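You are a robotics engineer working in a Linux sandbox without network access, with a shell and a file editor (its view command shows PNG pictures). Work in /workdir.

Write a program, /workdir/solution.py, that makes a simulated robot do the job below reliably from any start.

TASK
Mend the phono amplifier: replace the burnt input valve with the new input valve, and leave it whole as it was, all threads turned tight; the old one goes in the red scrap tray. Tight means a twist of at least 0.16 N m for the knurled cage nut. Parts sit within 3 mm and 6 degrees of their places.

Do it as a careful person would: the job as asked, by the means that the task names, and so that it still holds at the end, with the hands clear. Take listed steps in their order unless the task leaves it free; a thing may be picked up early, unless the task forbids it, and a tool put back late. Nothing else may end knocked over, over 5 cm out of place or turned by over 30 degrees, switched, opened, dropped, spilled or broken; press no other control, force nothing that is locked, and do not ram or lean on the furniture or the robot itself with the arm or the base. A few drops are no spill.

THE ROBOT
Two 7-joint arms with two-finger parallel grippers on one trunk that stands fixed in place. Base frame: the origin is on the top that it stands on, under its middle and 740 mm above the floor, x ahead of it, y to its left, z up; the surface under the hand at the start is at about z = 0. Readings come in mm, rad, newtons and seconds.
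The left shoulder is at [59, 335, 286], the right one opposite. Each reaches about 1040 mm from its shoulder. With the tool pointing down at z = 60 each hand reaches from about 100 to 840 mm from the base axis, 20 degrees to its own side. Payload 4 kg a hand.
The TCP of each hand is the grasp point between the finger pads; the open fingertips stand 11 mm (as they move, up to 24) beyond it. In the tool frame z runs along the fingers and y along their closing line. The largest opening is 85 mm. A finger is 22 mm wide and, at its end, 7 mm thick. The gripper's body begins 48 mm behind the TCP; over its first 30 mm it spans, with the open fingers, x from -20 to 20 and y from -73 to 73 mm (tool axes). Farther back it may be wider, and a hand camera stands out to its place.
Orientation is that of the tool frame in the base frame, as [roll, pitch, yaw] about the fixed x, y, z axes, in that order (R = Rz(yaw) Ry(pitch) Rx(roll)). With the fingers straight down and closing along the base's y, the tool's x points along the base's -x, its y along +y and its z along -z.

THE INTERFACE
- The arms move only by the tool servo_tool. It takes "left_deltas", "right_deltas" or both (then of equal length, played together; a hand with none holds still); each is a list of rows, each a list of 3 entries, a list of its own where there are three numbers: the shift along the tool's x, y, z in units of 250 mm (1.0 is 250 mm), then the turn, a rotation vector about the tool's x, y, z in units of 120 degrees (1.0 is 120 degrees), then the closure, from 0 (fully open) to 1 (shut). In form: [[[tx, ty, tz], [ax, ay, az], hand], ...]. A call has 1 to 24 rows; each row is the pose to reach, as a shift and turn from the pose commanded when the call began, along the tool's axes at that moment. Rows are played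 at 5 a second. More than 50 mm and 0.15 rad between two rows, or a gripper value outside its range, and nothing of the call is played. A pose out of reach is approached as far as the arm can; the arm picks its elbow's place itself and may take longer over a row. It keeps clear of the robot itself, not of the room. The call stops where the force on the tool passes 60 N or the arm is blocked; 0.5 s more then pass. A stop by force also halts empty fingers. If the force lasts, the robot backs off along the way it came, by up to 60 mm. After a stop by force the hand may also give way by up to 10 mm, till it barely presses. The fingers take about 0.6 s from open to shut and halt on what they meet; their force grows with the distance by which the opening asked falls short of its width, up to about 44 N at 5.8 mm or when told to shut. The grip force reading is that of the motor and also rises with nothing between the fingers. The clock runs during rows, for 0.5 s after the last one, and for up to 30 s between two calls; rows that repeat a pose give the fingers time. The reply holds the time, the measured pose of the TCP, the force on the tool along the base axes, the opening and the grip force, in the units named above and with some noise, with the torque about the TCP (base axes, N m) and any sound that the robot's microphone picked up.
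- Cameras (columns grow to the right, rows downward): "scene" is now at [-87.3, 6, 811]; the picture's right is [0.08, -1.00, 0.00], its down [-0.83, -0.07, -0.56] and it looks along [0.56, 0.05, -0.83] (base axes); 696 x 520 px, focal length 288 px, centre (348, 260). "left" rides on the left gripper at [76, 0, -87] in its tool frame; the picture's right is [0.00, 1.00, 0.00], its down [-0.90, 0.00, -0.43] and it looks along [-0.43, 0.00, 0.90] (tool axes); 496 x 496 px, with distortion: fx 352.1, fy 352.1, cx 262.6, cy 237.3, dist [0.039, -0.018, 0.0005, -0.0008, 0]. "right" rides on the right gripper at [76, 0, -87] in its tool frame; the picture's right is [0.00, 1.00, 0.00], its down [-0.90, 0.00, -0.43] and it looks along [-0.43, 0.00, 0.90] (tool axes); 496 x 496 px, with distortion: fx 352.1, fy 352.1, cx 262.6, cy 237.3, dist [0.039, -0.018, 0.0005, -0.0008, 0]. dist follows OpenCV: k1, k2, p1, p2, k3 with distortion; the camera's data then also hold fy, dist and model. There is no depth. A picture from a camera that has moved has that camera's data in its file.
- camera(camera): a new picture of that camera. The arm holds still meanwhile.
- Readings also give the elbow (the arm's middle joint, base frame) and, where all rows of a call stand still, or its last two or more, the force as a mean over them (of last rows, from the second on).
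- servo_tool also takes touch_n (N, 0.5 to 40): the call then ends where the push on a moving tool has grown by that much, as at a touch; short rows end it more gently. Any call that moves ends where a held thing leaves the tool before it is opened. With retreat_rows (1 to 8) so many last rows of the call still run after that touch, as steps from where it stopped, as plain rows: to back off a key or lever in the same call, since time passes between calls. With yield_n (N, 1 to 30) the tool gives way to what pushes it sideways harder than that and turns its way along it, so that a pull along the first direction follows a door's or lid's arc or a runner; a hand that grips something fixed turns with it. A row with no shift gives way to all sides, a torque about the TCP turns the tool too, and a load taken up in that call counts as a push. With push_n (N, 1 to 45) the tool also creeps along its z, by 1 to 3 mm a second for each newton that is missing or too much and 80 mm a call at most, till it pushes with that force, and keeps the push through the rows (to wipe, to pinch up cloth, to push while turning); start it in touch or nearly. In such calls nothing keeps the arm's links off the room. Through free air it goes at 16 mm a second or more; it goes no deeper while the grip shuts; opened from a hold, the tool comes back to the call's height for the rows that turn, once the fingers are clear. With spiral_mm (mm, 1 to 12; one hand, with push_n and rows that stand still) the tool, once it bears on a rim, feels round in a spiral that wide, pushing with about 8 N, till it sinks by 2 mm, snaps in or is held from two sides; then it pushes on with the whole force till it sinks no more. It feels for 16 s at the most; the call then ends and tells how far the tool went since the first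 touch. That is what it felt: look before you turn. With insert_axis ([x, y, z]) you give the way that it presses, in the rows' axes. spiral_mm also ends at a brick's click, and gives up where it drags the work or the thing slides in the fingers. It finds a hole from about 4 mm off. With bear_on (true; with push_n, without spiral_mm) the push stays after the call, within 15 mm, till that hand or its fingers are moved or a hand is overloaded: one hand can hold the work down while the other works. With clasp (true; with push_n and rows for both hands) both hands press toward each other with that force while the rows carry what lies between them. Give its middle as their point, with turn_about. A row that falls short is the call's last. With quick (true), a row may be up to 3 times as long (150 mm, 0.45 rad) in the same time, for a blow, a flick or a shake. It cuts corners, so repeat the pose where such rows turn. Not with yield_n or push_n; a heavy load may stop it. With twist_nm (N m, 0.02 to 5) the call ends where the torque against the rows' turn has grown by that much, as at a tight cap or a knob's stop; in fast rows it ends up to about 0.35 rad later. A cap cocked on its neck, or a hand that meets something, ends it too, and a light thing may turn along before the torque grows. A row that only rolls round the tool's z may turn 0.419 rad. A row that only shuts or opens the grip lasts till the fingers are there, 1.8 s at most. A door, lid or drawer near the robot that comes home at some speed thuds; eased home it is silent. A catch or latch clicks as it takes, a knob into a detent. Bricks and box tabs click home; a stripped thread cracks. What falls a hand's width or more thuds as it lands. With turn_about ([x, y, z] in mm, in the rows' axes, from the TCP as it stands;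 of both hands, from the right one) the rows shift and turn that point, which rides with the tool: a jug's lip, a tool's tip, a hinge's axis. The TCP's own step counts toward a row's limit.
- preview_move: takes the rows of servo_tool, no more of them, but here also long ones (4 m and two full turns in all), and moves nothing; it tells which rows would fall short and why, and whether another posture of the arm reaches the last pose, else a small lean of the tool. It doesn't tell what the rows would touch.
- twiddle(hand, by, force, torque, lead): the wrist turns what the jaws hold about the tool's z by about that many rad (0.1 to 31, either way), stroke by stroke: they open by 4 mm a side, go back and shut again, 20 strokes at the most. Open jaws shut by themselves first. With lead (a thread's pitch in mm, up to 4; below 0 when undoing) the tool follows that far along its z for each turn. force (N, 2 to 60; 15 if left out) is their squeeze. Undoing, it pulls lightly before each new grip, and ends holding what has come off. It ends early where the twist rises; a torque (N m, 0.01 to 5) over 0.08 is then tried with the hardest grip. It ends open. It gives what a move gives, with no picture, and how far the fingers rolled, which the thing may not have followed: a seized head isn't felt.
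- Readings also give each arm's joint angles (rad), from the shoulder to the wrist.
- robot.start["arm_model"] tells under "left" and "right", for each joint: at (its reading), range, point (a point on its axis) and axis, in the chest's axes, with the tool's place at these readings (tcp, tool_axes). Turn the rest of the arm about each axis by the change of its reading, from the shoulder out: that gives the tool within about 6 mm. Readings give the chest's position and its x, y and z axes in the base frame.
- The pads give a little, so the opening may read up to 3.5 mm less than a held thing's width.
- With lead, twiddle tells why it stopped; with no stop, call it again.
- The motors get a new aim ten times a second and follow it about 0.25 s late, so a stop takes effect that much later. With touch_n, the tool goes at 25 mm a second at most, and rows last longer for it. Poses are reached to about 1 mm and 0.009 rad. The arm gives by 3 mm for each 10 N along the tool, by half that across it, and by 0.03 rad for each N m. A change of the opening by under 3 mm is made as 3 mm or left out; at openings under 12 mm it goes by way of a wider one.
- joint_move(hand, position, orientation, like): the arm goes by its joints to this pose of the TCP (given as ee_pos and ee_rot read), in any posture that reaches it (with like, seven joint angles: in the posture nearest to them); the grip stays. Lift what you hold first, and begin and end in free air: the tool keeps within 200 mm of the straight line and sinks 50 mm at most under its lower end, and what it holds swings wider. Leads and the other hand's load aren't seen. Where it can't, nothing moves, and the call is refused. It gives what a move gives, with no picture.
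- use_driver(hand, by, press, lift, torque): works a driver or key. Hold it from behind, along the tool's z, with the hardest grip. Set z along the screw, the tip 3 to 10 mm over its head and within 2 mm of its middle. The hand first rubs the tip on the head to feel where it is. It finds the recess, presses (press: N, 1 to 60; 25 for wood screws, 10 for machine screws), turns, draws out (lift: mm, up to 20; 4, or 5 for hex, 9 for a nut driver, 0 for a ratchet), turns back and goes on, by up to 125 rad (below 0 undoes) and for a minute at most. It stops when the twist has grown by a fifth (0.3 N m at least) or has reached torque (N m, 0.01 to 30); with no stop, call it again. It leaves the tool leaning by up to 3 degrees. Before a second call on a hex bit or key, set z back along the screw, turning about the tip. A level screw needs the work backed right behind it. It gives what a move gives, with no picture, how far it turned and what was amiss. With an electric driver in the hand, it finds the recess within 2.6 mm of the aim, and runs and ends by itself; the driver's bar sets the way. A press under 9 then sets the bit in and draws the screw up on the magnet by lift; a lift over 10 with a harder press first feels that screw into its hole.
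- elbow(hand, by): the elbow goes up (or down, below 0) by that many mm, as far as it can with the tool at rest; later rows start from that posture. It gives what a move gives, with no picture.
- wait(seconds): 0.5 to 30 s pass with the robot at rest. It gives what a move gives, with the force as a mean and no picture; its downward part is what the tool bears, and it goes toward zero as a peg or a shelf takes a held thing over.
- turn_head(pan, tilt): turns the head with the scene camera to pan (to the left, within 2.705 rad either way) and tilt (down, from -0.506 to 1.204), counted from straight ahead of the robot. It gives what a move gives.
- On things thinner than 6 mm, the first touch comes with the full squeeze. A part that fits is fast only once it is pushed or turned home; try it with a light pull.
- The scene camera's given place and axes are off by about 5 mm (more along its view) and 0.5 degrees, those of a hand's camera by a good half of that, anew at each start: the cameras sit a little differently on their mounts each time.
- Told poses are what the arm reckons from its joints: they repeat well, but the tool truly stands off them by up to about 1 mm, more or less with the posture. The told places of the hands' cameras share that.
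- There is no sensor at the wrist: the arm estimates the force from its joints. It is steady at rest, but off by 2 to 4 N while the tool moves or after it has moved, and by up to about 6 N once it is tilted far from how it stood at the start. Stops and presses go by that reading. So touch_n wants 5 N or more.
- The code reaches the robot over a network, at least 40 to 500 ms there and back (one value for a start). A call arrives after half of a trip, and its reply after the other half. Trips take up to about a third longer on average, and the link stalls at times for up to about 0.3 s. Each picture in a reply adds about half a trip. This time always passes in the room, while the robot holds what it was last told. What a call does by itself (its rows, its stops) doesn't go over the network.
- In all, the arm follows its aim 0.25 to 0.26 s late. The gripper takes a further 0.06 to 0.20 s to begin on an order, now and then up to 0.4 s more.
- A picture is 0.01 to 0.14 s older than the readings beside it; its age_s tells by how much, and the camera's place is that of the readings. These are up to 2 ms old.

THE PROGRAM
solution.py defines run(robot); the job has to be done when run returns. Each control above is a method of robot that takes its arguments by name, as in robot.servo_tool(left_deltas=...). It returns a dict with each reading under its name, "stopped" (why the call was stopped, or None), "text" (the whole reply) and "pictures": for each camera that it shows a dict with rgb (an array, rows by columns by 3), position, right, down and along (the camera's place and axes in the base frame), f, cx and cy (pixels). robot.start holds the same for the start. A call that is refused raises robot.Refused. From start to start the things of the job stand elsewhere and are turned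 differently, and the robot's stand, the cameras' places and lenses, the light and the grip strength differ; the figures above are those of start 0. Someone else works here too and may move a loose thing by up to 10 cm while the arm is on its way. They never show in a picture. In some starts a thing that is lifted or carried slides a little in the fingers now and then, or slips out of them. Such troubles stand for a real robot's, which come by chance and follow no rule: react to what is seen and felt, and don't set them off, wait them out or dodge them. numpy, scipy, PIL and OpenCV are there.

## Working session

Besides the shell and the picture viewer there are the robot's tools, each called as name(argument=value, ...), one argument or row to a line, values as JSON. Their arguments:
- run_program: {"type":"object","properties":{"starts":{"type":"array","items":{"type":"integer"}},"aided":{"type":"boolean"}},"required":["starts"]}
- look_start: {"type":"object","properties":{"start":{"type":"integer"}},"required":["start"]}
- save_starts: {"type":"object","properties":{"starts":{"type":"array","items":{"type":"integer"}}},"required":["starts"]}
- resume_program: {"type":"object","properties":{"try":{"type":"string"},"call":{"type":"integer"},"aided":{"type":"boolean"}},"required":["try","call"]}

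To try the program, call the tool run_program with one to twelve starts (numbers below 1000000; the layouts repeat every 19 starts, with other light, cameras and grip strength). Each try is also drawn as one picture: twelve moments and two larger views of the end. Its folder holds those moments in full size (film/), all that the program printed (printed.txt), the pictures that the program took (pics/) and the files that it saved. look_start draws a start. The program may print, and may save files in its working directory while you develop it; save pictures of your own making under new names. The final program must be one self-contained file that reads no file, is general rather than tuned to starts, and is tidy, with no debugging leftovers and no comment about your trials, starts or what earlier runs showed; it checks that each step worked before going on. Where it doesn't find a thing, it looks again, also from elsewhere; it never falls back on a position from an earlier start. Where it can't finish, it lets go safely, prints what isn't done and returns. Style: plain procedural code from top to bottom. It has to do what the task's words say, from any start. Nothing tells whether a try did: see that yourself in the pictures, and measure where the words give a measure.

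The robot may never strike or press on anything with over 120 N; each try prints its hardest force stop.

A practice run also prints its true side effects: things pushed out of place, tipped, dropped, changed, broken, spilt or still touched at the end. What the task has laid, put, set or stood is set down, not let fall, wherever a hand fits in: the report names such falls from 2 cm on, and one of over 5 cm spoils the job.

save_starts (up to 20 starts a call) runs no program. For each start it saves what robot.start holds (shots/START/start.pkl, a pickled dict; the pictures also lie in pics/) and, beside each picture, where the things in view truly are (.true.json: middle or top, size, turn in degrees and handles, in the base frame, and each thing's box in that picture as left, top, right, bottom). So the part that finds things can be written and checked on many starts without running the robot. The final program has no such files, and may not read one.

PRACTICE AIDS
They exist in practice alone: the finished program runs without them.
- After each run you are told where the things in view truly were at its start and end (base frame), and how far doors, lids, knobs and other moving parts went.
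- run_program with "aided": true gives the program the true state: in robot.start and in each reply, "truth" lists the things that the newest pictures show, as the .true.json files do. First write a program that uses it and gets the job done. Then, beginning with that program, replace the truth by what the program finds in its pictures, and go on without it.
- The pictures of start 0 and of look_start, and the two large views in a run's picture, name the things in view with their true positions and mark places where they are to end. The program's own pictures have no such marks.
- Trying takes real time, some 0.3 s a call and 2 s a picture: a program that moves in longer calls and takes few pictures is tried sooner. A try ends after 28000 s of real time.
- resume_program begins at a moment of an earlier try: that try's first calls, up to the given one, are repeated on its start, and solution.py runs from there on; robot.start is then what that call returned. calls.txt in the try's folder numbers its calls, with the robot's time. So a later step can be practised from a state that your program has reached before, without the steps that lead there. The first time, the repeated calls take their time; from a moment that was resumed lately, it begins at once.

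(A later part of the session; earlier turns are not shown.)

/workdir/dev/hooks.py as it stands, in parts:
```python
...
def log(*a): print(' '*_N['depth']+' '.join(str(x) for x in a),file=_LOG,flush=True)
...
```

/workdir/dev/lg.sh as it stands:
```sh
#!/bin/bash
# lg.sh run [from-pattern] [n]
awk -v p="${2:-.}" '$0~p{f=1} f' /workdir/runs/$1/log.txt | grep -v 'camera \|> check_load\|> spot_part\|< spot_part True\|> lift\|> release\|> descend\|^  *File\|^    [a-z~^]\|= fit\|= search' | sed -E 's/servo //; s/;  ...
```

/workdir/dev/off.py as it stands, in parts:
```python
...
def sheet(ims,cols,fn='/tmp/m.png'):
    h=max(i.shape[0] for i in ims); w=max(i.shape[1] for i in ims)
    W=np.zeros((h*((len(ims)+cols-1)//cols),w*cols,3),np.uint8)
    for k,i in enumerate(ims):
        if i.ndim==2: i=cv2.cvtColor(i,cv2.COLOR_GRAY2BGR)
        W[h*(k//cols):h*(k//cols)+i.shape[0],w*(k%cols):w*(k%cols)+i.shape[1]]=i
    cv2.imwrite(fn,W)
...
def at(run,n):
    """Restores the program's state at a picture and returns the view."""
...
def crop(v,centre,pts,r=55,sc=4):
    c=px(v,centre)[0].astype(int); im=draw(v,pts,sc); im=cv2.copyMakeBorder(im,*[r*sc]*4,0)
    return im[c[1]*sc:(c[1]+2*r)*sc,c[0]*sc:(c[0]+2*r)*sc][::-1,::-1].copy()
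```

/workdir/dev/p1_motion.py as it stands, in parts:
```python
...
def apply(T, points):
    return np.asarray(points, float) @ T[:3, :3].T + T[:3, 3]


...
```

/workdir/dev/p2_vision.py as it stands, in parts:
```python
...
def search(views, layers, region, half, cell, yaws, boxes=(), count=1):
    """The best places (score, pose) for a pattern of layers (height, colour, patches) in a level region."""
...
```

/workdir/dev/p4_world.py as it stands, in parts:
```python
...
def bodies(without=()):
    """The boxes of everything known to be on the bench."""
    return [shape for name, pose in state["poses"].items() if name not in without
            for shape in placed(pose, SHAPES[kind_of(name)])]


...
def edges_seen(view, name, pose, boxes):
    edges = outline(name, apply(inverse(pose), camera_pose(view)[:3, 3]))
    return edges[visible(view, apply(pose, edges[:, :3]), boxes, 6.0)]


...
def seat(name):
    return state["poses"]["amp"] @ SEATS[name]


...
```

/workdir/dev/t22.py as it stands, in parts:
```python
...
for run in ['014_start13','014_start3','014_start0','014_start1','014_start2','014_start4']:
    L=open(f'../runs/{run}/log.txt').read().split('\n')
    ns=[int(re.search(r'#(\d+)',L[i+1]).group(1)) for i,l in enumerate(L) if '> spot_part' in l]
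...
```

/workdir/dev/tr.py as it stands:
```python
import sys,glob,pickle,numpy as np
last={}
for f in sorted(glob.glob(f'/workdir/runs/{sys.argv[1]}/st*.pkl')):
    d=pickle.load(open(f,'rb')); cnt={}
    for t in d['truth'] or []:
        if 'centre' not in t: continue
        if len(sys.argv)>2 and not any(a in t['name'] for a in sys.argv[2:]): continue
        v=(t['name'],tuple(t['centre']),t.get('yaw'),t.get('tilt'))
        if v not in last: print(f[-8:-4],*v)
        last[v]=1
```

run_program(
  starts=[38,39,44,45,46,47,48,49,52,53,54,43],
  aided=true,
)

```text
start 38: the program ran to its end; ended at 1220 s after 588 calls; force stops 0; side effects: none; picture: runs/022_start38/film.png
truly, at the start (base frame, mm): phono amplifier chassis middle [448.0, -60.0, 74.0], turned 63.0 degrees; valve retainer bar middle [468.0, -70.0, 119.0], turned 63.0 degrees; valve cage middle [468.0, -70.0, 93.0], turned 63.0 degrees; output valve middle [468.0, -70.0, 87.0], turned 63.0 degrees; output valve middle [491.0, -26.0, 87.0], turned 63.0 degrees; new input valve middle [574.0, 61.0, 21.0], turned 63.0 degrees; valve shield middle [445.0, -115.0, 85.0], turned 63.0 degrees; knurled cage nut middle [427.0, -148.0, 134.0], turned 63.0 degrees; knurled cage nut middle [508.0, 8.0, 134.0], turned 63.0 degrees; burnt input valve middle [445.0, -115.0, 81.0], turned 63.0 degrees; red scrap tray top [606.0, 166.0, 15.0], turned 44.0 degrees; phono amplifier leaflet middle [296.0, 240.0, 133.0], turned 44.0 degrees; beige work board middle [429.0, -25.0, 10.0], turned 44.0 degrees
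truly, at the end (base frame, mm): phono amplifier chassis middle [447.0, -60.0, 74.0], turned 62.0 degrees; valve cage middle [466.0, -71.0, 93.0], turned 62.0 degrees; output valve middle [466.0, -71.0, 87.0], turned 62.0 degrees; output valve middle [490.0, -27.0, 87.0], turned 62.0 degrees; new input valve middle [443.0, -115.0, 81.0], turned -85.0 degrees; valve shield middle [442.0, -115.0, 85.0], turned 61.0 degrees; knurled cage nut middle [425.0, -148.0, 134.0], turned 103.0 degrees; knurled cage nut middle [507.0, 7.0, 134.0], turned -40.0 degrees; burnt input valve middle [615.0, 175.0, 25.0], turned 134.0 degrees; red scrap tray top [606.0, 167.0, 15.0], turned 44.0 degrees; postal scale middle [113.0, 792.0, 139.0], turned 135.0 degrees; cd mailer middle [14.0, 580.0, 138.0], turned 135.0 degrees
Trying again: the new valve has moved
Trying again: the new valve has moved
Trying again: the new valve can't be stood up
The job is done.

start 39: the program ran to its end; ended at 1615 s after 763 calls; force stops 0; side effects: none; picture: runs/022_start39/film.png
truly, at the start (base frame, mm): phono amplifier chassis middle [460.0, -13.0, 74.0], turned 52.0 degrees; valve retainer bar middle [478.0, -27.0, 119.0], turned 52.0 degrees; valve cage middle [478.0, -27.0, 93.0], turned 52.0 degrees; output valve middle [477.0, -27.0, 87.0], turned 52.0 degrees; output valve middle [508.0, 12.0, 87.0], turned 52.0 degrees; new input valve middle [305.0, -73.0, 21.0], turned -163.0 degrees; valve shield middle [447.0, -66.0, 85.0], turned 52.0 degrees; knurled cage nut middle [423.0, -96.0, 134.0], turned 52.0 degrees; knurled cage nut middle [532.0, 42.0, 134.0], turned 52.0 degrees; burnt input valve middle [447.0, -66.0, 81.0], turned 52.0 degrees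; red scrap tray top [599.0, 173.0, 15.0], turned 44.0 degrees; phono amplifier leaflet middle [273.0, 266.0, 133.0], turned 51.0 degrees; scrap tray middle [599.0, 173.0, 25.0], turned 44.0 degrees; synth lead plug middle [678.0, 349.0, 7.0], turned 45.0 degrees; synth lead plug middle [673.0, 408.0, 7.0], turned 45.0 degrees; synth lead middle [581.0, 469.0, 3.0]
truly, at the end (base frame, mm): phono amplifier chassis middle [459.0, -13.0, 74.0], turned 51.0 degrees; valve retainer bar middle [243.0, -36.0, 17.0], turned 44.0 degrees; valve cage middle [283.0, -192.0, 46.0], turned 44.0 degrees; output valve middle [476.0, -27.0, 87.0], turned 51.0 degrees; output valve middle [508.0, 12.0, 87.0], turned 51.0 degrees; new input valve middle [459.0, 173.0, 37.0], turned -58.0 degrees; valve shield middle [427.0, -170.0, 43.0], turned 73.0 degrees; knurled cage nut middle [263.0, -113.0, 17.0], turned -24.0 degrees; knurled cage nut middle [503.0, 215.0, 17.0], turned 55.0 degrees; burnt input valve middle [446.0, -67.0, 81.0], turned 51.0 degrees; red scrap tray top [599.0, 173.0, 15.0], turned 44.0 degrees; postal scale middle [113.0, 792.0, 139.0], turned 135.0 degrees; cd mailer middle [14.0, 580.0, 138.0], turned 135.0 degrees
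truly, parts that move: postal scale on button slides from 0 (shut) to 3 (open) mm: -0 at the start, -0 to -0 on the way, -0 at the end; postal scale tare button slides from 0 (shut) to 3 (open) mm: -0 at the start, -0 to -0 on the way, -0 at the end
Trying again: the burnt valve isn't where it was
Trying again: the burnt valve isn't to be seen
Trying again: the burnt valve isn't to be seen
Trying again: the burnt valve isn't to be seen
Trying again: the burnt valve isn't where it was
Trying again: the burnt valve isn't to be seen
Not done: scrap the burnt valve, fit the new valve, fit the shield, fit the bar, fit the cage, fit the second nut, fit the first nut

start 44: the program ran to its end; ended at 1076 s after 604 calls; force stops 1, the hardest at 69 N; side effects: ph new is still touched; picture: runs/022_start44/film.png
truly, at the start (base frame, mm): phono amplifier chassis middle [451.0, -46.0, 74.0], turned 45.0 degrees; valve retainer bar middle [466.0, -61.0, 119.0], turned 45.0 degrees; valve cage middle [466.0, -61.0, 93.0], turned 45.0 degrees; output valve middle [466.0, -61.0, 87.0], turned 45.0 degrees; output valve middle [502.0, -26.0, 87.0], turned 45.0 degrees; new input valve middle [660.0, 135.0, 21.0], turned 64.0 degrees; valve shield middle [431.0, -96.0, 85.0], turned 45.0 degrees; knurled cage nut middle [403.0, -123.0, 134.0], turned 45.0 degrees; knurled cage nut middle [529.0, 0.0, 134.0], turned 45.0 degrees; burnt input valve middle [431.0, -96.0, 81.0], turned 45.0 degrees; red scrap tray top [600.0, 191.0, 15.0], turned 45.0 degrees; phono amplifier leaflet middle [228.0, 215.0, 133.0], turned 45.0 degrees; beige work board middle [428.0, -5.0, 10.0], turned 45.0 degrees; scrap tray middle [600.0, 191.0, 25.0], turned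 45.0 degrees
truly, at the end (base frame, mm): phono amplifier chassis middle [452.0, -46.0, 74.0], turned 45.0 degrees; valve retainer bar middle [348.0, 75.0, 17.0], turned 45.0 degrees; valve cage middle [258.0, -117.0, 46.0], turned 90.0 degrees; output valve middle [467.0, -62.0, 87.0], turned 45.0 degrees; output valve middle [503.0, -26.0, 87.0], turned 45.0 degrees; new input valve middle [289.0, -589.0, 385.0], turned 41.0 degrees; valve shield middle [332.0, -160.0, 43.0], turned 46.0 degrees; knurled cage nut middle [506.0, 117.0, 17.0], turned -53.0 degrees; knurled cage nut middle [451.0, 141.0, 17.0], turned -125.0 degrees; burnt input valve middle [614.0, 196.0, 25.0], turned -47.0 degrees; red scrap tray top [600.0, 191.0, 15.0], turned 45.0 degrees; postal scale middle [113.0, 792.0, 139.0], turned 135.0 degrees; cd mailer middle [14.0, 580.0, 138.0], turned 135.0 degrees
Trying again: the new valve isn't where it was
Trying again: the new valve doesn't snap in
Trying again: the new valve doesn't snap in
Trying again: the new valve doesn't snap in
Trying again: the new valve doesn't snap in
Trying again: the new valve doesn't snap in
Trying again: the new valve doesn't snap in
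the right hand didn't get where it was sent (None)
the right hand didn't get where it was sent (stopped in row 4 (right hand): the force on the tool passed its limit at 69 N (the readings are from after the stop); the commanded pose is now the measured one)
Not done: fit the new valve, fit the shield, fit the bar, fit the cage, fit the second nut, fit the first nut

start 45: the program ran to its end; ended at 1543 s after 863 calls; force stops 0; side effects: none; picture: runs/022_start45/film.png
truly, at the start (base frame, mm): phono amplifier chassis middle [356.0, -115.0, 74.0], turned 2.0 degrees; valve retainer bar middle [356.0, -137.0, 119.0], turned 2.0 degrees; valve cage middle [356.0, -137.0, 93.0], turned 2.0 degrees; output valve middle [356.0, -137.0, 87.0], turned 2.0 degrees; output valve middle [406.0, -136.0, 87.0], turned 2.0 degrees; new input valve middle [502.0, 4.0, 21.0], turned -23.0 degrees; valve shield middle [306.0, -138.0, 85.0], turned 2.0 degrees; knurled cage nut middle [268.0, -140.0, 134.0], turned 2.0 degrees; knurled cage nut middle [444.0, -135.0, 134.0], turned 2.0 degrees; burnt input valve middle [306.0, -138.0, 81.0], turned 2.0 degrees; red scrap tray top [595.0, 156.0, 15.0], turned 44.0 degrees; phono amplifier leaflet middle [306.0, 270.0, 133.0], turned 43.0 degrees; beige work board middle [417.0, -35.0, 10.0], turned 44.0 degrees
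truly, at the end (base frame, mm): phono amplifier chassis middle [356.0, -116.0, 74.0], turned 2.0 degrees; valve retainer bar middle [356.0, -138.0, 119.0], turned 2.0 degrees; valve cage middle [356.0, -138.0, 93.0], turned 2.0 degrees; output valve middle [357.0, -138.0, 87.0], turned 2.0 degrees; output valve middle [406.0, -136.0, 87.0], turned 2.0 degrees; new input valve middle [582.0, -32.0, 37.0], turned -179.0 degrees; valve shield middle [307.0, -140.0, 85.0], turned 2.0 degrees; knurled cage nut middle [131.0, 117.0, 6.0], turned 87.0 degrees; knurled cage nut middle [444.0, -135.0, 134.0], turned 2.0 degrees; red scrap tray top [595.0, 156.0, 15.0], turned 44.0 degrees; postal scale middle [113.0, 792.0, 139.0], turned 135.0 degrees; cd mailer middle [14.0, 580.0, 138.0], turned 135.0 degrees
Trying again: the new valve has moved
Trying again: the first nut has left the fingers
Trying again: the first nut isn't to be seen
Trying again: the first nut isn't to be seen
Trying again: the first nut isn't to be seen
Trying again: the first nut isn't to be seen
Trying again: the first nut isn't to be seen
Not done: take off the first nut, take off the second nut, take off the cage, take off the bar, take off the shield, scrap the burnt valve, fit the new valve, fit the shield, fit the bar, fit the cage, fit the second nut, fit the first nut

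start 46: the program ran to its end; ended at 917 s after 404 calls; force stops 0; side effects: none; picture: runs/022_start46/film.png
truly, at the start (base frame, mm): phono amplifier chassis middle [294.0, -135.0, 74.0], turned 69.0 degrees; valve retainer bar middle [315.0, -143.0, 119.0], turned 69.0 degrees; valve cage middle [315.0, -143.0, 93.0], turned 69.0 degrees; output valve middle [315.0, -143.0, 87.0], turned 69.0 degrees; output valve middle [333.0, -96.0, 87.0], turned 69.0 degrees; new input valve middle [656.0, 142.0, 21.0], turned 137.0 degrees; valve shield middle [297.0, -189.0, 85.0], turned 69.0 degrees; knurled cage nut middle [283.0, -225.0, 134.0], turned 69.0 degrees; knurled cage nut middle [346.0, -61.0, 134.0], turned 69.0 degrees; burnt input valve middle [297.0, -189.0, 81.0], turned 69.0 degrees; red scrap tray top [602.0, 186.0, 15.0], turned 46.0 degrees; phono amplifier leaflet middle [236.0, 219.0, 133.0], turned 48.0 degrees; beige work board middle [433.0, -12.0, 10.0], turned 46.0 degrees; scrap tray middle [602.0, 186.0, 25.0], turned 46.0 degrees
truly, at the end (base frame, mm): phono amplifier chassis middle [292.0, -135.0, 74.0], turned 68.0 degrees; valve retainer bar middle [503.0, 61.0, 17.0], turned 106.0 degrees; valve cage middle [443.0, -22.0, 46.0], turned 137.0 degrees; output valve middle [313.0, -143.0, 87.0], turned 68.0 degrees; output valve middle [331.0, -97.0, 87.0], turned 68.0 degrees; new input valve middle [311.0, 22.0, 37.0], turned 111.0 degrees; valve shield middle [424.0, -144.0, 43.0], turned 46.0 degrees; knurled cage nut middle [282.0, -311.0, 17.0], turned -56.0 degrees; knurled cage nut middle [414.0, 89.0, 17.0], turned 77.0 degrees; burnt input valve middle [295.0, -190.0, 81.0], turned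 68.0 degrees; red scrap tray top [599.0, 188.0, 15.0], turned 46.0 degrees; postal scale middle [113.0, 792.0, 139.0], turned 135.0 degrees; cd mailer middle [14.0, 580.0, 138.0], turned 135.0 degrees; postal scale on button middle [147.0, 882.0, 153.0], slid to -0.0 (shut 0.0, open 3.0)
truly, parts that move: postal scale on button slides from 0 (shut) to 3 (open) mm: -0 at the start, -0 to -0 on the way, -0 at the end
Trying again: the burnt valve isn't where it was
Trying again: the burnt valve isn't where it was
Trying again: the burnt valve isn't where it was
Trying again: the burnt valve isn't where it was
Trying again: the burnt valve isn't where it was
Trying again: the burnt valve isn't where it was
Not done: scrap the burnt valve, fit the new valve, fit the shield, fit the bar, fit the cage, fit the second nut, fit the first nut

start 47: the program ran to its end; ended at 1134 s after 507 calls; force stops 0; side effects: none; picture: runs/022_start47/film.png
truly, at the start (base frame, mm): phono amplifier chassis middle [565.0, 1.0, 74.0], turned 73.0 degrees; valve retainer bar middle [587.0, -6.0, 119.0], turned 73.0 degrees; valve cage middle [587.0, -6.0, 93.0], turned 73.0 degrees; output valve middle [586.0, -6.0, 87.0], turned 73.0 degrees; output valve middle [601.0, 42.0, 87.0], turned 73.0 degrees; new input valve middle [597.0, 330.0, 21.0], turned 88.0 degrees; valve shield middle [572.0, -54.0, 85.0], turned 73.0 degrees; knurled cage nut middle [561.0, -90.0, 134.0], turned 73.0 degrees; knurled cage nut middle [612.0, 78.0, 134.0], turned 73.0 degrees; red scrap tray top [499.0, 320.0, 15.0], turned 92.0 degrees; scrap tray middle [499.0, 320.0, 25.0], turned 92.0 degrees; beige work board middle [521.0, 60.0, 10.0], turned 92.0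 degrees; phono amplifier leaflet middle [203.0, -10.0, 133.0], turned 90.0 degrees
truly, at the end (base frame, mm): phono amplifier chassis middle [565.0, 0.0, 74.0], turned 73.0 degrees; valve retainer bar middle [587.0, -6.0, 119.0], turned 73.0 degrees; valve cage middle [587.0, -6.0, 93.0], turned 73.0 degrees; output valve middle [586.0, -6.0, 87.0], turned 73.0 degrees; output valve middle [601.0, 42.0, 87.0], turned 73.0 degrees; valve shield middle [572.0, -54.0, 85.0], turned 73.0 degrees; knurled cage nut middle [561.0, -90.0, 134.0], turned 6.0 degrees; knurled cage nut middle [612.0, 78.0, 134.0], turned 22.0 degrees; burnt input valve middle [497.0, 313.0, 25.0], turned -28.0 degrees; red scrap tray top [499.0, 319.0, 15.0], turned 92.0 degrees; synth lead middle [279.0, 625.0, 3.0]; synth lead middle [279.0, 543.0, 3.0]; synth lead plug middle [387.0, 564.0, 7.0], turned 90.0 degrees; synth lead plug middle [387.0, 646.0, 7.0], turned 90.0 degrees; band t-shirt middle [252.0, -407.0, 39.0], its own corners (two of the hem, then the upper outer ends) [[189.0, -433.0, 1.0], [240.0, -386.0, 1.0], [351.0, -423.0, 1.0], [272.0, -448.0, 1.0]], the middle of its top edge [270.0, -427.0, 73.0], 15% lying open; synth lead plug middle [433.0, 608.0, 7.0], turned 90.0 degrees
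Trying again: the left hand didn't get where it was sent (None)
The job is done.

start 48: the program ran to its end; ended at 766 s after 407 calls; force stops 0; side effects: none; picture: runs/022_start48/film.png
truly, at the start (base frame, mm): phono amplifier chassis middle [424.0, -26.0, 74.0], turned 156.0 degrees; valve retainer bar middle [433.0, -6.0, 119.0], turned 156.0 degrees; valve cage middle [433.0, -6.0, 93.0], turned 156.0 degrees; output valve middle [432.0, -6.0, 87.0], turned 156.0 degrees; output valve middle [387.0, 15.0, 87.0], turned 156.0 degrees; new input valve middle [356.0, 216.0, 21.0], turned 156.0 degrees; valve shield middle [478.0, -26.0, 85.0], turned 156.0 degrees; knurled cage nut middle [513.0, -41.0, 134.0], turned 156.0 degrees; knurled cage nut middle [352.0, 30.0, 134.0], turned 156.0 degrees; red scrap tray top [164.0, 179.0, 15.0], turned 136.0 degrees; phono amplifier leaflet middle [224.0, -252.0, 133.0], turned 135.0 degrees; beige work board middle [363.0, 10.0, 10.0], turned 136.0 degrees; scrap tray middle [164.0, 179.0, 25.0], turned 136.0 degrees
truly, at the end (base frame, mm): phono amplifier chassis middle [422.0, -26.0, 74.0], turned 157.0 degrees; valve retainer bar middle [441.0, -199.0, 17.0], turned 151.0 degrees; valve cage middle [277.0, 92.0, 46.0], turned -149.0 degrees; output valve middle [431.0, -6.0, 87.0], turned 157.0 degrees; output valve middle [385.0, 14.0, 87.0], turned 157.0 degrees; new input valve middle [477.0, 98.0, 37.0], turned -57.0 degrees; valve shield middle [413.0, 119.0, 43.0], turned 152.0 degrees; knurled cage nut middle [262.0, -8.0, 17.0], turned 56.0 degrees; knurled cage nut middle [262.0, -67.0, 17.0], turned 118.0 degrees; burnt input valve middle [477.0, -26.0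, 81.0], turned 157.0 degrees; red scrap tray top [164.0, 179.0, 15.0], turned 136.0 degrees; band t-shirt middle [537.0, -534.0, 39.0], its own corners (two of the hem, then the upper outer ends) [[511.0, -597.0, 1.0], [513.0, -528.0, 1.0], [618.0, -475.0, 1.0], [580.0, -549.0, 1.0]], the middle of its top edge [564.0, -535.0, 73.0], 15% lying open
Trying again: the burnt valve isn't where it was
Trying again: the burnt valve isn't where it was
Trying again: the burnt valve isn't where it was
Trying again: the burnt valve isn't where it was
Trying again: the burnt valve isn't where it was
Trying again: the burnt valve isn't where it was
Not done: scrap the burnt valve, fit the new valve, fit the shield, fit the bar, fit the cage, fit the second nut, fit the first nut

start 49: the program ran to its end; ended at 1554 s after 864 calls; force stops 0; side effects: none; picture: runs/022_start49/film.png
truly, at the start (base frame, mm): phono amplifier chassis middle [510.0, 11.0, 74.0], turned 103.0 degrees; valve retainer bar middle [532.0, 16.0, 119.0], turned 103.0 degrees; valve cage middle [532.0, 16.0, 93.0], turned 103.0 degrees; output valve middle [532.0, 16.0, 87.0], turned 103.0 degrees; output valve middle [520.0, 65.0, 87.0], turned 103.0 degrees; new input valve middle [673.0, 278.0, 21.0], turned 125.0 degrees; valve shield middle [543.0, -32.0, 85.0], turned 103.0 degrees; knurled cage nut middle [552.0, -69.0, 134.0], turned 103.0 degrees; knurled cage nut middle [511.0, 102.0, 134.0], turned 103.0 degrees; red scrap tray top [501.0, 294.0, 15.0], turned 90.0 degrees; scrap tray middle [501.0, 294.0, 25.0], turned 90.0 degrees; phono amplifier leaflet middle [197.0, 5.0, 133.0], turned 90.0 degrees; beige work board middle [515.0, 34.0, 10.0], turned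 90.0 degrees; band t-shirt middle [252.0, -407.0, 39.0], its own corners (two of the hem, then the upper outer ends) [[189.0, -433.0, 1.0], [240.0, -386.0, 1.0], [351.0, -423.0, 1.0], [272.0, -448.0, 1.0]], the middle of its top edge [270.0, -427.0, 73.0], 15% lying open; synth lead plug middle [433.0, 526.0, 7.0], turned 90.0 degrees
truly, at the end (base frame, mm): phono amplifier chassis middle [510.0, 11.0, 74.0], turned 103.0 degrees; valve cage middle [532.0, 16.0, 94.0], turned 103.0 degrees; output valve middle [532.0, 16.0, 87.0], turned 103.0 degrees; output valve middle [520.0, 65.0, 87.0], turned 103.0 degrees; new input valve middle [402.0, -267.0, 37.0], turned -103.0 degrees; valve shield middle [543.0, -32.0, 85.0], turned 103.0 degrees; knurled cage nut middle [598.0, -267.0, 17.0], turned -124.0 degrees; knurled cage nut middle [477.0, 215.0, 22.0], turned -20.0 degrees; red scrap tray top [501.0, 295.0, 15.0], turned 89.0 degrees; synth lead middle [279.0, 625.0, 3.0]; synth lead middle [279.0, 543.0, 3.0]; synth lead plug middle [387.0, 564.0, 7.0], turned 90.0 degrees; synth lead plug middle [387.0, 646.0, 7.0], turned 90.0 degrees; band t-shirt middle [252.0, -407.0, 39.0], its own corners (two of the hem, then the upper outer ends) [[189.0, -433.0, 1.0], [240.0, -386.0, 1.0], [351.0, -423.0, 1.0], [272.0, -448.0, 1.0]], the middle of its top edge [270.0, -427.0, 73.0], 15% lying open; synth lead plug middle [433.0, 608.0, 7.0], turned 90.0 degrees; synth lead plug middle [433.0, 526.0, 7.0], turned 90.0 degrees
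Trying again: the second nut has left the fingers
Trying again: the second nut isn't to be seen
Trying again: the second nut isn't to be seen
Trying again: the second nut isn't to be seen
Trying again: the second nut isn't to be seen
Trying again: the second nut isn't to be seen
Not done: take off the second nut, take off the cage, take off the bar, take off the shield, scrap the burnt valve, fit the new valve, fit the shield, fit the bar, fit the cage, fit the second nut, fit the first nut

start 52: the program ran to its end; ended at 362 s after 228 calls; force stops 0; side effects: none; picture: runs/022_start52/film.png
truly, at the start (base frame, mm): phono amplifier chassis middle [343.0, -121.0, 74.0], turned 8.0 degrees; valve retainer bar middle [346.0, -143.0, 119.0], turned 8.0 degrees; valve cage middle [346.0, -143.0, 93.0], turned 8.0 degrees; output valve middle [346.0, -143.0, 87.0], turned 8.0 degrees; output valve middle [396.0, -136.0, 87.0], turned 8.0 degrees; new input valve middle [604.0, -96.0, 10.0], turned 128.0 degrees; valve shield middle [297.0, -150.0, 85.0], turned 8.0 degrees; knurled cage nut middle [259.0, -155.0, 134.0], turned 8.0 degrees; knurled cage nut middle [433.0, -131.0, 134.0], turned 8.0 degrees; burnt input valve middle [297.0, -150.0, 81.0], turned 8.0 degrees; red scrap tray top [601.0, 177.0, 15.0], turned 45.0 degrees; phono amplifier leaflet middle [293.0, 271.0, 133.0], turned 39.0 degrees; beige work board middle [427.0, -17.0, 10.0], turned 45.0 degrees
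truly, at the end (base frame, mm): phono amplifier chassis middle [343.0, -121.0, 74.0], turned 8.0 degrees; valve retainer bar middle [346.0, -143.0, 119.0], turned 8.0 degrees; valve cage middle [346.0, -143.0, 93.0], turned 8.0 degrees; output valve middle [346.0, -143.0, 87.0], turned 8.0 degrees; output valve middle [396.0, -136.0, 87.0], turned 8.0 degrees; new input valve middle [604.0, -96.0, 10.0], turned 128.0 degrees; knurled cage nut middle [259.0, -155.0, 134.0], turned 8.0 degrees; knurled cage nut middle [433.0, -131.0, 134.0], turned 8.0 degrees; red scrap tray top [601.0, 177.0, 15.0], turned 45.0 degrees; postal scale middle [113.0, 792.0, 139.0], turned 135.0 degrees; cd mailer middle [14.0, 580.0, 138.0], turned 135.0 degrees
Trying again: the fingers didn't get round the new valve
Trying again: the fingers didn't get round the new valve
Trying again: the fingers didn't get round the new valve
Trying again: the fingers didn't get round the new valve
Trying again: the fingers didn't get round the new valve
Trying again: the fingers didn't get round the new valve
Not done: stand up the new valve, take off the first nut, take off the second nut, take off the cage, take off the bar, take off the shield, scrap the burnt valve, fit the new valve, fit the shield, fit the bar, fit the cage, fit the second nut, fit the first nut

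start 53: the program ran to its end; ended at 1072 s after 473 calls; force stops 0; side effects: none; picture: runs/022_start53/film.png
truly, at the start (base frame, mm): phono amplifier chassis middle [395.0, -80.0, 74.0], turned 12.0 degrees; valve retainer bar middle [400.0, -102.0, 119.0], turned 12.0 degrees; valve cage middle [400.0, -102.0, 93.0], turned 12.0 degrees; output valve middle [399.0, -102.0, 87.0], turned 12.0 degrees; output valve middle [448.0, -91.0, 87.0], turned 12.0 degrees; new input valve middle [657.0, -44.0, 10.0], turned 159.0 degrees; valve shield middle [350.0, -112.0, 85.0], turned 12.0 degrees; knurled cage nut middle [313.0, -119.0, 134.0], turned 12.0 degrees; knurled cage nut middle [485.0, -84.0, 134.0], turned 12.0 degrees; red scrap tray top [594.0, 179.0, 15.0], turned 46.0 degrees; phono amplifier leaflet middle [285.0, 278.0, 133.0], turned 41.0 degrees; beige work board middle [425.0, -20.0, 10.0], turned 46.0 degrees; scrap tray middle [594.0, 179.0, 25.0], turned 46.0 degrees
truly, at the end (base frame, mm): phono amplifier chassis middle [395.0, -80.0, 74.0], turned 12.0 degrees; valve cage middle [400.0, -102.0, 93.0], turned 12.0 degrees; output valve middle [448.0, -91.0, 87.0], turned 12.0 degrees; new input valve middle [351.0, -112.0, 81.0], turned -150.0 degrees; valve shield middle [350.0, -112.0, 85.0], turned 12.0 degrees; knurled cage nut middle [313.0, -120.0, 134.0], turned 1.0 degrees; knurled cage nut middle [485.0, -83.0, 134.0], turned -33.0 degrees; burnt input valve middle [593.0, 182.0, 25.0], turned 133.0 degrees; red scrap tray top [594.0, 179.0, 15.0], turned 46.0 degrees; postal scale middle [113.0, 792.0, 139.0], turned 135.0 degrees; cd mailer middle [14.0, 580.0, 138.0], turned 135.0 degrees
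Trying again: the bar isn't where it was
The job is done.

start 54: the program ran to its end; ended at 1237 s after 423 calls; force stops 0; side effects: none; picture: runs/022_start54/film.png
truly, at the start (base frame, mm): phono amplifier chassis middle [455.0, -86.0, 74.0], turned 39.0 degrees; valve retainer bar middle [469.0, -103.0, 119.0], turned 39.0 degrees; valve cage middle [469.0, -103.0, 93.0], turned 39.0 degrees; output valve middle [469.0, -103.0, 87.0], turned 39.0 degrees; output valve middle [508.0, -71.0, 87.0], turned 39.0 degrees; new input valve middle [686.0, 17.0, 21.0], turned -149.0 degrees; valve shield middle [430.0, -134.0, 85.0], turned 39.0 degrees; knurled cage nut middle [400.0, -158.0, 134.0], turned 39.0 degrees; knurled cage nut middle [537.0, -47.0, 134.0], turned 39.0 degrees; burnt input valve middle [430.0, -134.0, 81.0], turned 39.0 degrees; red scrap tray top [607.0, 176.0, 15.0], turned 46.0 degrees; phono amplifier leaflet middle [268.0, 248.0, 133.0], turned 53.0 degrees; beige work board middle [438.0, -21.0, 10.0], turned 46.0 degrees
truly, at the end (base frame, mm): phono amplifier chassis middle [455.0, -86.0, 74.0], turned 39.0 degrees; valve retainer bar middle [469.0, -103.0, 119.0], turned 39.0 degrees; valve cage middle [469.0, -103.0, 93.0], turned 39.0 degrees; valve shield middle [430.0, -134.0, 85.0], turned 39.0 degrees; knurled cage nut middle [400.0, -158.0, 134.0], turned 18.0 degrees; knurled cage nut middle [537.0, -47.0, 134.0], turned 80.0 degrees; burnt input valve middle [621.0, 182.0, 25.0], turned -29.0 degrees; red scrap tray top [607.0, 176.0, 15.0], turned 46.0 degrees; postal scale middle [113.0, 792.0, 139.0], turned 135.0 degrees; cd mailer middle [14.0, 580.0, 138.0], turned 135.0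 degrees
The job is done.

start 43: the program ran to its end; ended at 1240 s after 433 calls; force stops 0; side effects: none; picture: runs/022_start43/film.png
truly, at the start (base frame, mm): phono amplifier chassis middle [305.0, -158.0, 74.0], turned 37.0 degrees; valve retainer bar middle [318.0, -176.0, 119.0], turned 37.0 degrees; valve cage middle [318.0, -176.0, 93.0], turned 37.0 degrees; output valve middle [318.0, -176.0, 87.0], turned 37.0 degrees; output valve middle [358.0, -145.0, 87.0], turned 37.0 degrees; new input valve middle [428.0, 42.0, 21.0], turned 120.0 degrees; valve shield middle [278.0, -206.0, 85.0], turned 37.0 degrees; knurled cage nut middle [248.0, -229.0, 134.0], turned 37.0 degrees; knurled cage nut middle [388.0, -122.0, 134.0], turned 37.0 degrees; red scrap tray top [590.0, 164.0, 15.0], turned 44.0 degrees; scrap tray middle [590.0, 164.0, 25.0], turned 44.0 degrees; beige work board middle [414.0, -28.0, 10.0], turned 44.0 degrees; phono amplifier leaflet middle [236.0, 253.0, 133.0], turned 45.0 degrees
truly, at the end (base frame, mm): phono amplifier chassis middle [305.0, -158.0, 74.0], turned 37.0 degrees; valve retainer bar middle [318.0, -176.0, 119.0], turned 37.0 degrees; valve cage middle [319.0, -175.0, 93.0], turned 37.0 degrees; output valve middle [318.0, -176.0, 87.0], turned 37.0 degrees; output valve middle [358.0, -145.0, 87.0], turned 37.0 degrees; valve shield middle [278.0, -206.0, 85.0], turned 37.0 degrees; knurled cage nut middle [248.0, -229.0, 134.0], turned 89.0 degrees; knurled cage nut middle [388.0, -122.0, 134.0], turned 157.0 degrees; burnt input valve middle [588.0, 158.0, 25.0], turned 164.0 degrees; red scrap tray top [590.0, 164.0, 15.0], turned 44.0 degrees; postal scale middle [113.0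, 792.0, 139.0], turned 135.0 degrees; cd mailer middle [14.0, 580.0, 138.0], turned 135.0 degrees
The job is done.
```

```bash
cd /workdir/dev; for s in 39 46 48; do W=170 ./lg.sh 022_start$s "> scrap burnt" 20 | grep -v "joint"; done; for s in 38 47 53 54 43 44; do awk '/> scrap burnt/{f=1} f&&/measure burnt/{print; n++} n>=6{exit}' ../runs/022_start$s/log.txt | sed -E 's/.*\(\[[^,]*,[^,]*, ([0-9.]+)\].*,(0\.[0-9]+)\).*/\1:\2/' | tr '\n' ' '; echo; done
```

```text
> scrap burnt valve
 = choose_grip burnt valve (left,[0,0,-3][0,0,0]^) 
 > pick burnt valve (left,[0,0,-3][0,0,0]^)
  > grasp burnt valve left [0,0,-3][0,0,0]^
   #246 t641 l 2  [427.5,-167.8,200.1][74.3,-1.1,-0.2] F [0.4,1.8,-1] Tz -0.02 w 36.4 g 0.1 q [0,0,0.9] el42 
   #248 t644 l 2  [447.4,-65.7,158.2][51.9,0.1,0.3] F [3.3,1,-2.3] Tz 0.11 w 36.4 g 0.0 q [0,0,1.4] el49 
    = measure amp ([476.1,-26,0.2][51,0,0],0.94) 
    = measure burnt valve ([445.2,-65.1,107.4][51,0,0],0.33) 
    = measure burnt valve ([444.9,-65.5,109.3][51,0,0],0.33) 
    = measure burnt valve ([444.6,-65.7,111.4][51,0,0],0.34) 
    = match_seated burnt valve None 
    !! Trouble the burnt valve isn't where it was
> recover
 #250 t646 l 1  [447.4,-65.8,158.7][51.9,0.1,0.3] F [3.1,0.4,-2.9] Tz 0.13 w 36.4 g 0.0 q [0,0,1.4] el49 
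 #251 t648 l 6  [447.7,-65.2,199.4][51.9,0.1,0.2] F [1.3,-0.4,-3.1] Tz -0.27 w 36.4 g 0.1 q [0,0,1.4] el52 
> find_part burnt valve
 > survey 0.00
> scrap burnt valve
 = choose_grip burnt valve (left,[0,0,-3][0,0,0]^) 
 > pick burnt valve (left,[0,0,-3][0,0,0]^)
  > grasp burnt valve left [0,0,-3][0,0,0]^
   #246 t669 l 2  [422.4,-145,179.5][46,-1.1,-0.3] F [-0.1,1.1,0.5] Tz -0.01 w 36.3 g 0.1 q [0,0,1.4] el45 
   #248 t673 l 1  [296.2,-189.4,159.1][69.1,0.3,0.2] F [0.5,0,0.6] Tz 0.03 w 36.3 g 0.0 q [0,0,0.8] el48 
    = measure amp ([312.3,-143.1,0.2][68,0,0],0.87) 
    = measure burnt valve ([294.8,-190.6,107.6][68,0,0],0.68) 
    = measure burnt valve ([294.7,-190.9,108.4][68,0,0],0.68) 
    = measure burnt valve ([294.3,-189.3,113.6][68,0,0],0.30) 
    = match_seated burnt valve [294.8,-190.6,107.6][68,0,0] 
   #250 t677 l 4 {'touch_n': 9} [295,-191.3,104.2][68.1,-0.3,-0.1] F [-0.3,0,-1.6] Tz 0.19 w 36.3 g 0.1 q [0,0,0.8] el44 
    = measure amp ([312,-144,0][68.1,0,0],0.86) 
    = measure burnt valve ([293.5,-190.6,106.2][68.1,0,0],0.38) 
    = measure burnt valve ([293.4,-190.4,110.7][68.1,0,0],0.26) 
    = measure burnt valve ([293.6,-190.5,113.8][68.1,0,0],0.26) 
    = match_seated burnt valve None 
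    !! Trouble the burnt valve isn't where it was
> recover
> scrap burnt valve
 = choose_grip burnt valve (left,[0,0,-3][0,0,0]^) 
 > pick burnt valve (left,[0,0,-3][0,0,0]^)
  > grasp burnt valve left [0,0,-3][0,0,0]^
   #259 t598 l 2  [412.5,118.9,178.9][166.3,0.7,-0.2] F [0.3,0.2,-1.4] Tz 0.14 w 36.4 g 0.0 q [0,0,-0.3] el68 
   #262 t602 l 1  [478.4,-24.3,159.4][156.6,0.1,0] F [0.5,1,0.1] Tz -0.02 w 36.4 g 0.1 q [0,0,-0.3] el51 
    = measure amp ([431.2,-4.8,0.1][156.9,0,0],0.92) 
    = measure burnt valve ([477.2,-26,107.2][156.9,0,0],0.67) 
    = measure burnt valve ([476.8,-24.9,109.8][156.9,0,0],0.31) 
    = measure burnt valve ([476.9,-24.9,112.4][156.9,0,0],0.27) 
    = match_seated burnt valve [477.2,-26,107.2][156.9,0,0] 
   #264 t605 l 4 {'touch_n': 9} [477.5,-27.2,104.3][157,0.1,-0.2] F [0.3,0.6,0] Tz 0.03 w 36.4 g 0.2 q [0,0,-0.3] el46 
    = measure amp ([431.3,-4.9,0][157,0,0],0.92) 
    = measure burnt valve ([477,-25.1,107.1][157,0,0],0.36) 
    = measure burnt valve ([477.3,-24.7,110.2][157,0,0],0.30) 
    = measure burnt valve ([477,-25.1,113.5][157,0,0],0.32) 
    = match_seated burnt valve None 
    !! Trouble the burnt valve isn't where it was
106.9:0.94 107.5:0.95 112.0:0.32 107.0:0.77 110.0:0.37 113.1:0.32 
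107.6:0.91 108.3:0.90 112.5:0.40 107.3:0.86 109.5:0.35 112.6:0.32 
107.3:0.89 107.9:0.90 108.5:0.86 106.9:0.69 110.0:0.35 113.4:0.31 
107.9:0.94 108.6:0.94 112.6:0.37 107.4:0.76 108.9:0.40 113.5:0.33 
108.0:0.92 108.6:0.90 112.9:0.38 107.5:0.70 109.4:0.45 113.3:0.37 
107.5:0.95 108.1:0.94 108.6:0.92 107.0:0.75 110.3:0.39 112.9:0.34 
```

```bash
cd /workdir/dev; python - <<'E'
from off import *
ims=[]
for run,n in (('022_start39',249),('022_start46',249),('022_start46',251),('022_start48',263),('022_start48',265),('022_start44',None)):
    if n is None:
        import re
        L=open(f'../runs/{run}/log.txt').read(); n=int(re.search(r'#(\d+) camera',L[L.index('> scrap burnt'):]).group(1))
    v=at(run,n); P=seat('burnt valve')
    e=edges_seen(v,'burnt valve',P,bodies(('burnt valve',)))
    ims.append(crop(v,apply(P,(0,0,-20)),apply(P,e[:,:3]),r=75,sc=3))
sheet(ims,3)
E
```

```text
(no output)
```

View /tmp/m.png

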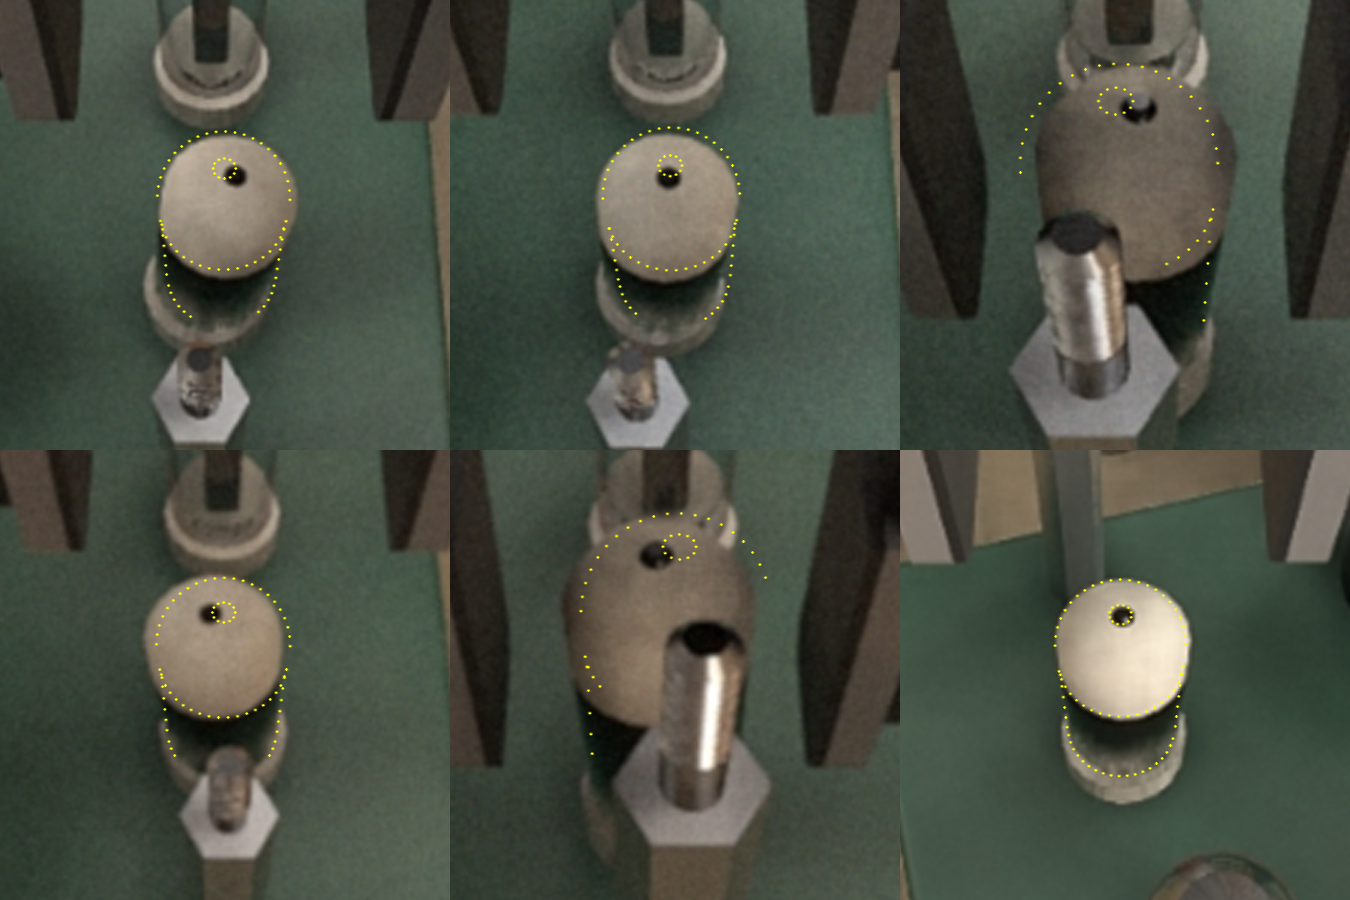

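```bash
cd /workdir/dev && for s in 39 48; do W=200 ./lg.sh 022_start$s "> remove shield" 42 | grep -v "measure\|match_"; python tr.py 022_start$s burnt chassis | head -8; done
```

```text
> remove shield
 > stand_up shield
 = choose_grip shield (left,[0,0,-3][0,0,0]^) 
 > pick shield (left,[0,0,-3][0,0,0]^)
  > grasp shield left [0,0,-3][0,0,0]^
   #227 t609 l 3  [244.3,-33.4,190][44.6,-0.3,-0.2] F [0.8,0.9,-1.1] Tz -0.05 w 45.6 g 0.0 q [-0.1,0,1.2] el69 
   #228 t611 joint l 0  [345.3,-50.1,188.2][48,-0.4,0] F [0.8,0.5,-1.5] Tz -0.02 w 45.6 g 0.1 q [0,0,1.4] el61 
   #229 t613 joint l 0  [448.1,-65.9,188.9][51.8,0.2,0] F [0.8,1,-0.6] Tz -0.01 w 45.6 g 0.1 q [0,0,1.4] el51 
   #230 t614 l 1  [447.1,-65,168.5][51.8,-0.2,0.2] F [3,1,-0.4] Tz 0.22 w 45.6 g 0.0 q [0,0,1.4] el50 
   #232 t618 l 4 {'touch_n': 9} [448.4,-64.3,114.9][52.3,0.2,-0.2] F [1.2,0,-0.3] Tz 0.1 w 45.6 g 0.0 q [0,0,1.4] el47 
   #234 t620 l 1  [448.4,-64.1,115.5][52.3,0.2,-0.2] F [1,-0.1,-0.1] Tz 0.18 w 29.6 g 50.9 q [0,0,1.4] el47 
  < grasp [-0.4,0,-2.5][0,0,0]^
  #235 t622 l 10  [448.5,-64.2,150.3][52.1,-0.1,-0.4] F [0.4,0.4,-2.9] Tz -0.06 w 29.6 g 51.0 q [0,0,1.4] el49 ['heard: pop']
 > stand_up shield
  = choose_spot shield left [427.9,-167.3,75][74,0,0] cpu1.2
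  > set_down [427.9,-167.3,75][74,0,0]
   #237 t626 l 3  [448.8,-64.4,250.9][52.2,-0.1,-0.3] F [1.3,0.7,-3.4] Tz -0.04 w 29.6 g 50.3 q [0,0,1.4] el54 
   #238 t628 joint l 0  [427.3,-168.1,249.2][73.7,-0.9,-0.4] F [1.5,3.7,-2.5] Tz 0.09 w 29.6 g 50.5 q [0,0,0.9] el43 
   #239 t630 l 4  [426.8,-168.7,98.6][74.3,-0.9,0.2] F [1.4,0.3,0] Tz -0.01 w 29.6 g 50.0 q [0,0,0.9] el37 
     in hand [1.3,-0.1,1.5][0,0.9,0.2] q0.86 n1
    #241 t634 l 13 {'touch_n': 6} [427.9,-167,73.6][74.3,-1.1,-0.2] F [1,0.2,0.4] Tz 0.13 w 29.6 g 50.5 q [0,0,0.9] el35 ["stop 12 touch"]
   < descend 0.15
   #242 t635 l 1  [428.2,-167,74.5][74.2,-1.1,-0.2] F [1,0.2,-0.3] Tz 0.08 w 29.6 g 50.6 q [0,0,0.9] el35 
    #243 t637 l 1  [428.3,-167.1,74.6][74.2,-1.1,-0.2] F [0.9,0.3,0] Tz 0.08 w 45.2 g 0.1 q [0,0,0.9] el35 
    #244 t639 l 4  [427.9,-167.5,130.2][74.2,-1.1,-0.2] F [1.7,-0.1,-4.1] Tz -0.21 w 45.2 g 0.0 q [0,0,0.9] el39 
> scrap burnt valve
 = choose_grip burnt valve (left,[0,0,-3][0,0,0]^) 
 > pick burnt valve (left,[0,0,-3][0,0,0]^)
  > grasp burnt valve left [0,0,-3][0,0,0]^
   #246 t641 l 2  [427.5,-167.8,200.1][74.3,-1.1,-0.2] F [0.4,1.8,-1] Tz -0.02 w 36.4 g 0.1 q [0,0,0.9] el42 
   #247 t643 joint l 0  [447.3,-65.5,199.2][51.9,-0.2,-0.1] F [0.3,0.1,-2.5] Tz -0.05 w 36.4 g 0.1 q [0,0,1.4] el52 
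0014 phono amplifier chassis (460.0, -13.0, 74.0) 52.0 0
0014 burnt input valve (447.0, -66.0, 81.0) 52.0 0
0177 phono amplifier chassis (461.0, -14.0, 74.0) 52.0 0
0236 phono amplifier chassis (459.0, -13.0, 74.0) 51.0 0
0236 burnt input valve (446.0, -67.0, 81.0) 51.0 5
> remove shield
 > stand_up shield
 = choose_grip shield (left,[0,0,-3][0,0,0]^) 
 > pick shield (left,[0,0,-3][0,0,0]^)
  > grasp shield left [0,0,-3][0,0,0]^
   #239 t573 l 3  [440.5,-198.4,189][151,0,0] F [0.5,-0.8,0.8] Tz 0.05 w 45.6 g 0.0 q [0,0,-0.4] el36 
   #240 t575 joint l 0  [461.3,-99.1,188.7][154.5,0.1,0.1] F [-0.7,1,0.2] Tz 0.08 w 45.6 g 0.2 q [0,0,-0.4] el47 
   #241 t576 joint l 0  [477.9,-25.1,188.7][156.6,0,-0.1] F [-0.8,0.8,0.2] Tz -0.02 w 45.6 g 0.1 q [0,0,-0.3] el52 
   #242 t577 l 1  [477,-24.7,168][157.1,0,-0.2] F [-1.6,-0.4,0.6] Tz 0.04 w 45.6 g 0.2 q [0,0,-0.3] el51 
   #244 t580 l 4 {'touch_n': 9} [477.4,-26.3,114][156.7,-0.2,0.3] F [-0.3,1,1.4] Tz 0.05 w 45.6 g 0.1 q [0,0,-0.3] el47 
   #246 t581 l 1  [478,-25.7,114.4][156.7,-0.2,0.2] F [0.1,3,2.1] Tz -0.07 w 29.6 g 51.1 q [0,0,-0.3] el47 
  < grasp [-0.3,0,-3.1][0,0,0]^
  #247 t584 l 10  [477.2,-26.5,149.8][156.7,-0.1,0.3] F [-1.1,0.6,-0.9] Tz -0.05 w 29.6 g 50.8 q [0,0,-0.3] el50 ['heard: pop']
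 > stand_up shield
  = choose_spot shield left [412.2,119.6,75][166.3,0,0] 
  > set_down [412.2,119.6,75][166.3,0,0]
   #249 t586 l 3  [477.2,-26,229.3][156.7,-0.2,0.3] F [1.2,2.2,-0.9] Tz -0.16 w 29.2 g 50.7 q [0,0,-0.3] el54 
   #250 t588 joint l 0  [445.2,47,230.1][161.6,0.3,0.2] F [0.1,-0.6,0.6] Tz 0.02 w 29.2 g 50.6 q [0,0,-0.3] el64 
   #251 t589 joint l 0  [412.8,119.9,230][166.4,0.9,0.3] F [-0.5,-0.4,-0.3] Tz 0.12 w 28.9 g 50.7 q [0,0,-0.3] el72 
   #252 t590 l 4  [412.7,119.6,97.3][166.3,1,0.1] F [-0.1,0.5,0.6] Tz 0.02 w 28.9 g 50.9 q [0,0,-0.3] el60 
     in hand [1.2,-0.1,4.5][0,-0.8,0] q0.86 n1
    #254 t594 l 13 {'touch_n': 6} [414.2,118.7,69.5][166.3,0.4,-0.3] F [0.3,1.3,1.3] Tz 0.15 w 28.9 g 51.0 q [0,0,-0.3] el56 ["stop 11 touch"]
   < descend -1.04
   #255 t595 l 1  [414,118.8,70.6][166.3,0.4,-0.3] F [0.3,1.2,0.2] Tz 0.12 w 28.9 g 51.1 q [0,0,-0.3] el57 
    #256 t596 l 1  [414,118.7,70.6][166.3,0.4,-0.3] F [0.4,1.1,0.4] Tz 0.11 w 45.6 g 0.0 q [0,0,-0.3] el57 
    #257 t597 l 4  [413,119,125.8][166.3,0.4,-0.3] F [-0.1,-0.2,-0.3] Tz -0.01 w 45.6 g 0.2 q [0,0,-0.3] el63 
> scrap burnt valve
 = choose_grip burnt valve (left,[0,0,-3][0,0,0]^) 
 > pick burnt valve (left,[0,0,-3][0,0,0]^)
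  > grasp burnt valve left [0,0,-3][0,0,0]^
   #259 t598 l 2  [412.5,118.9,178.9][166.3,0.7,-0.2] F [0.3,0.2,-1.4] Tz 0.14 w 36.4 g 0.0 q [0,0,-0.3] el68 
0011 phono amplifier chassis (424.0, -26.0, 74.0) 156.0 0
0018 burnt input valve (478.0, -26.0, 81.0) 156.0 0
0186 phono amplifier chassis (423.0, -26.0, 74.0) 157.0 0
0203 burnt input valve (477.0, -26.0, 81.0) 157.0 0
0248 phono amplifier chassis (422.0, -26.0, 74.0) 157.0 0
0248 burnt input valve (477.0, -27.0, 81.0) 157.0 4
0263 burnt input valve (477.0, -26.0, 81.0) 157.0 3
```

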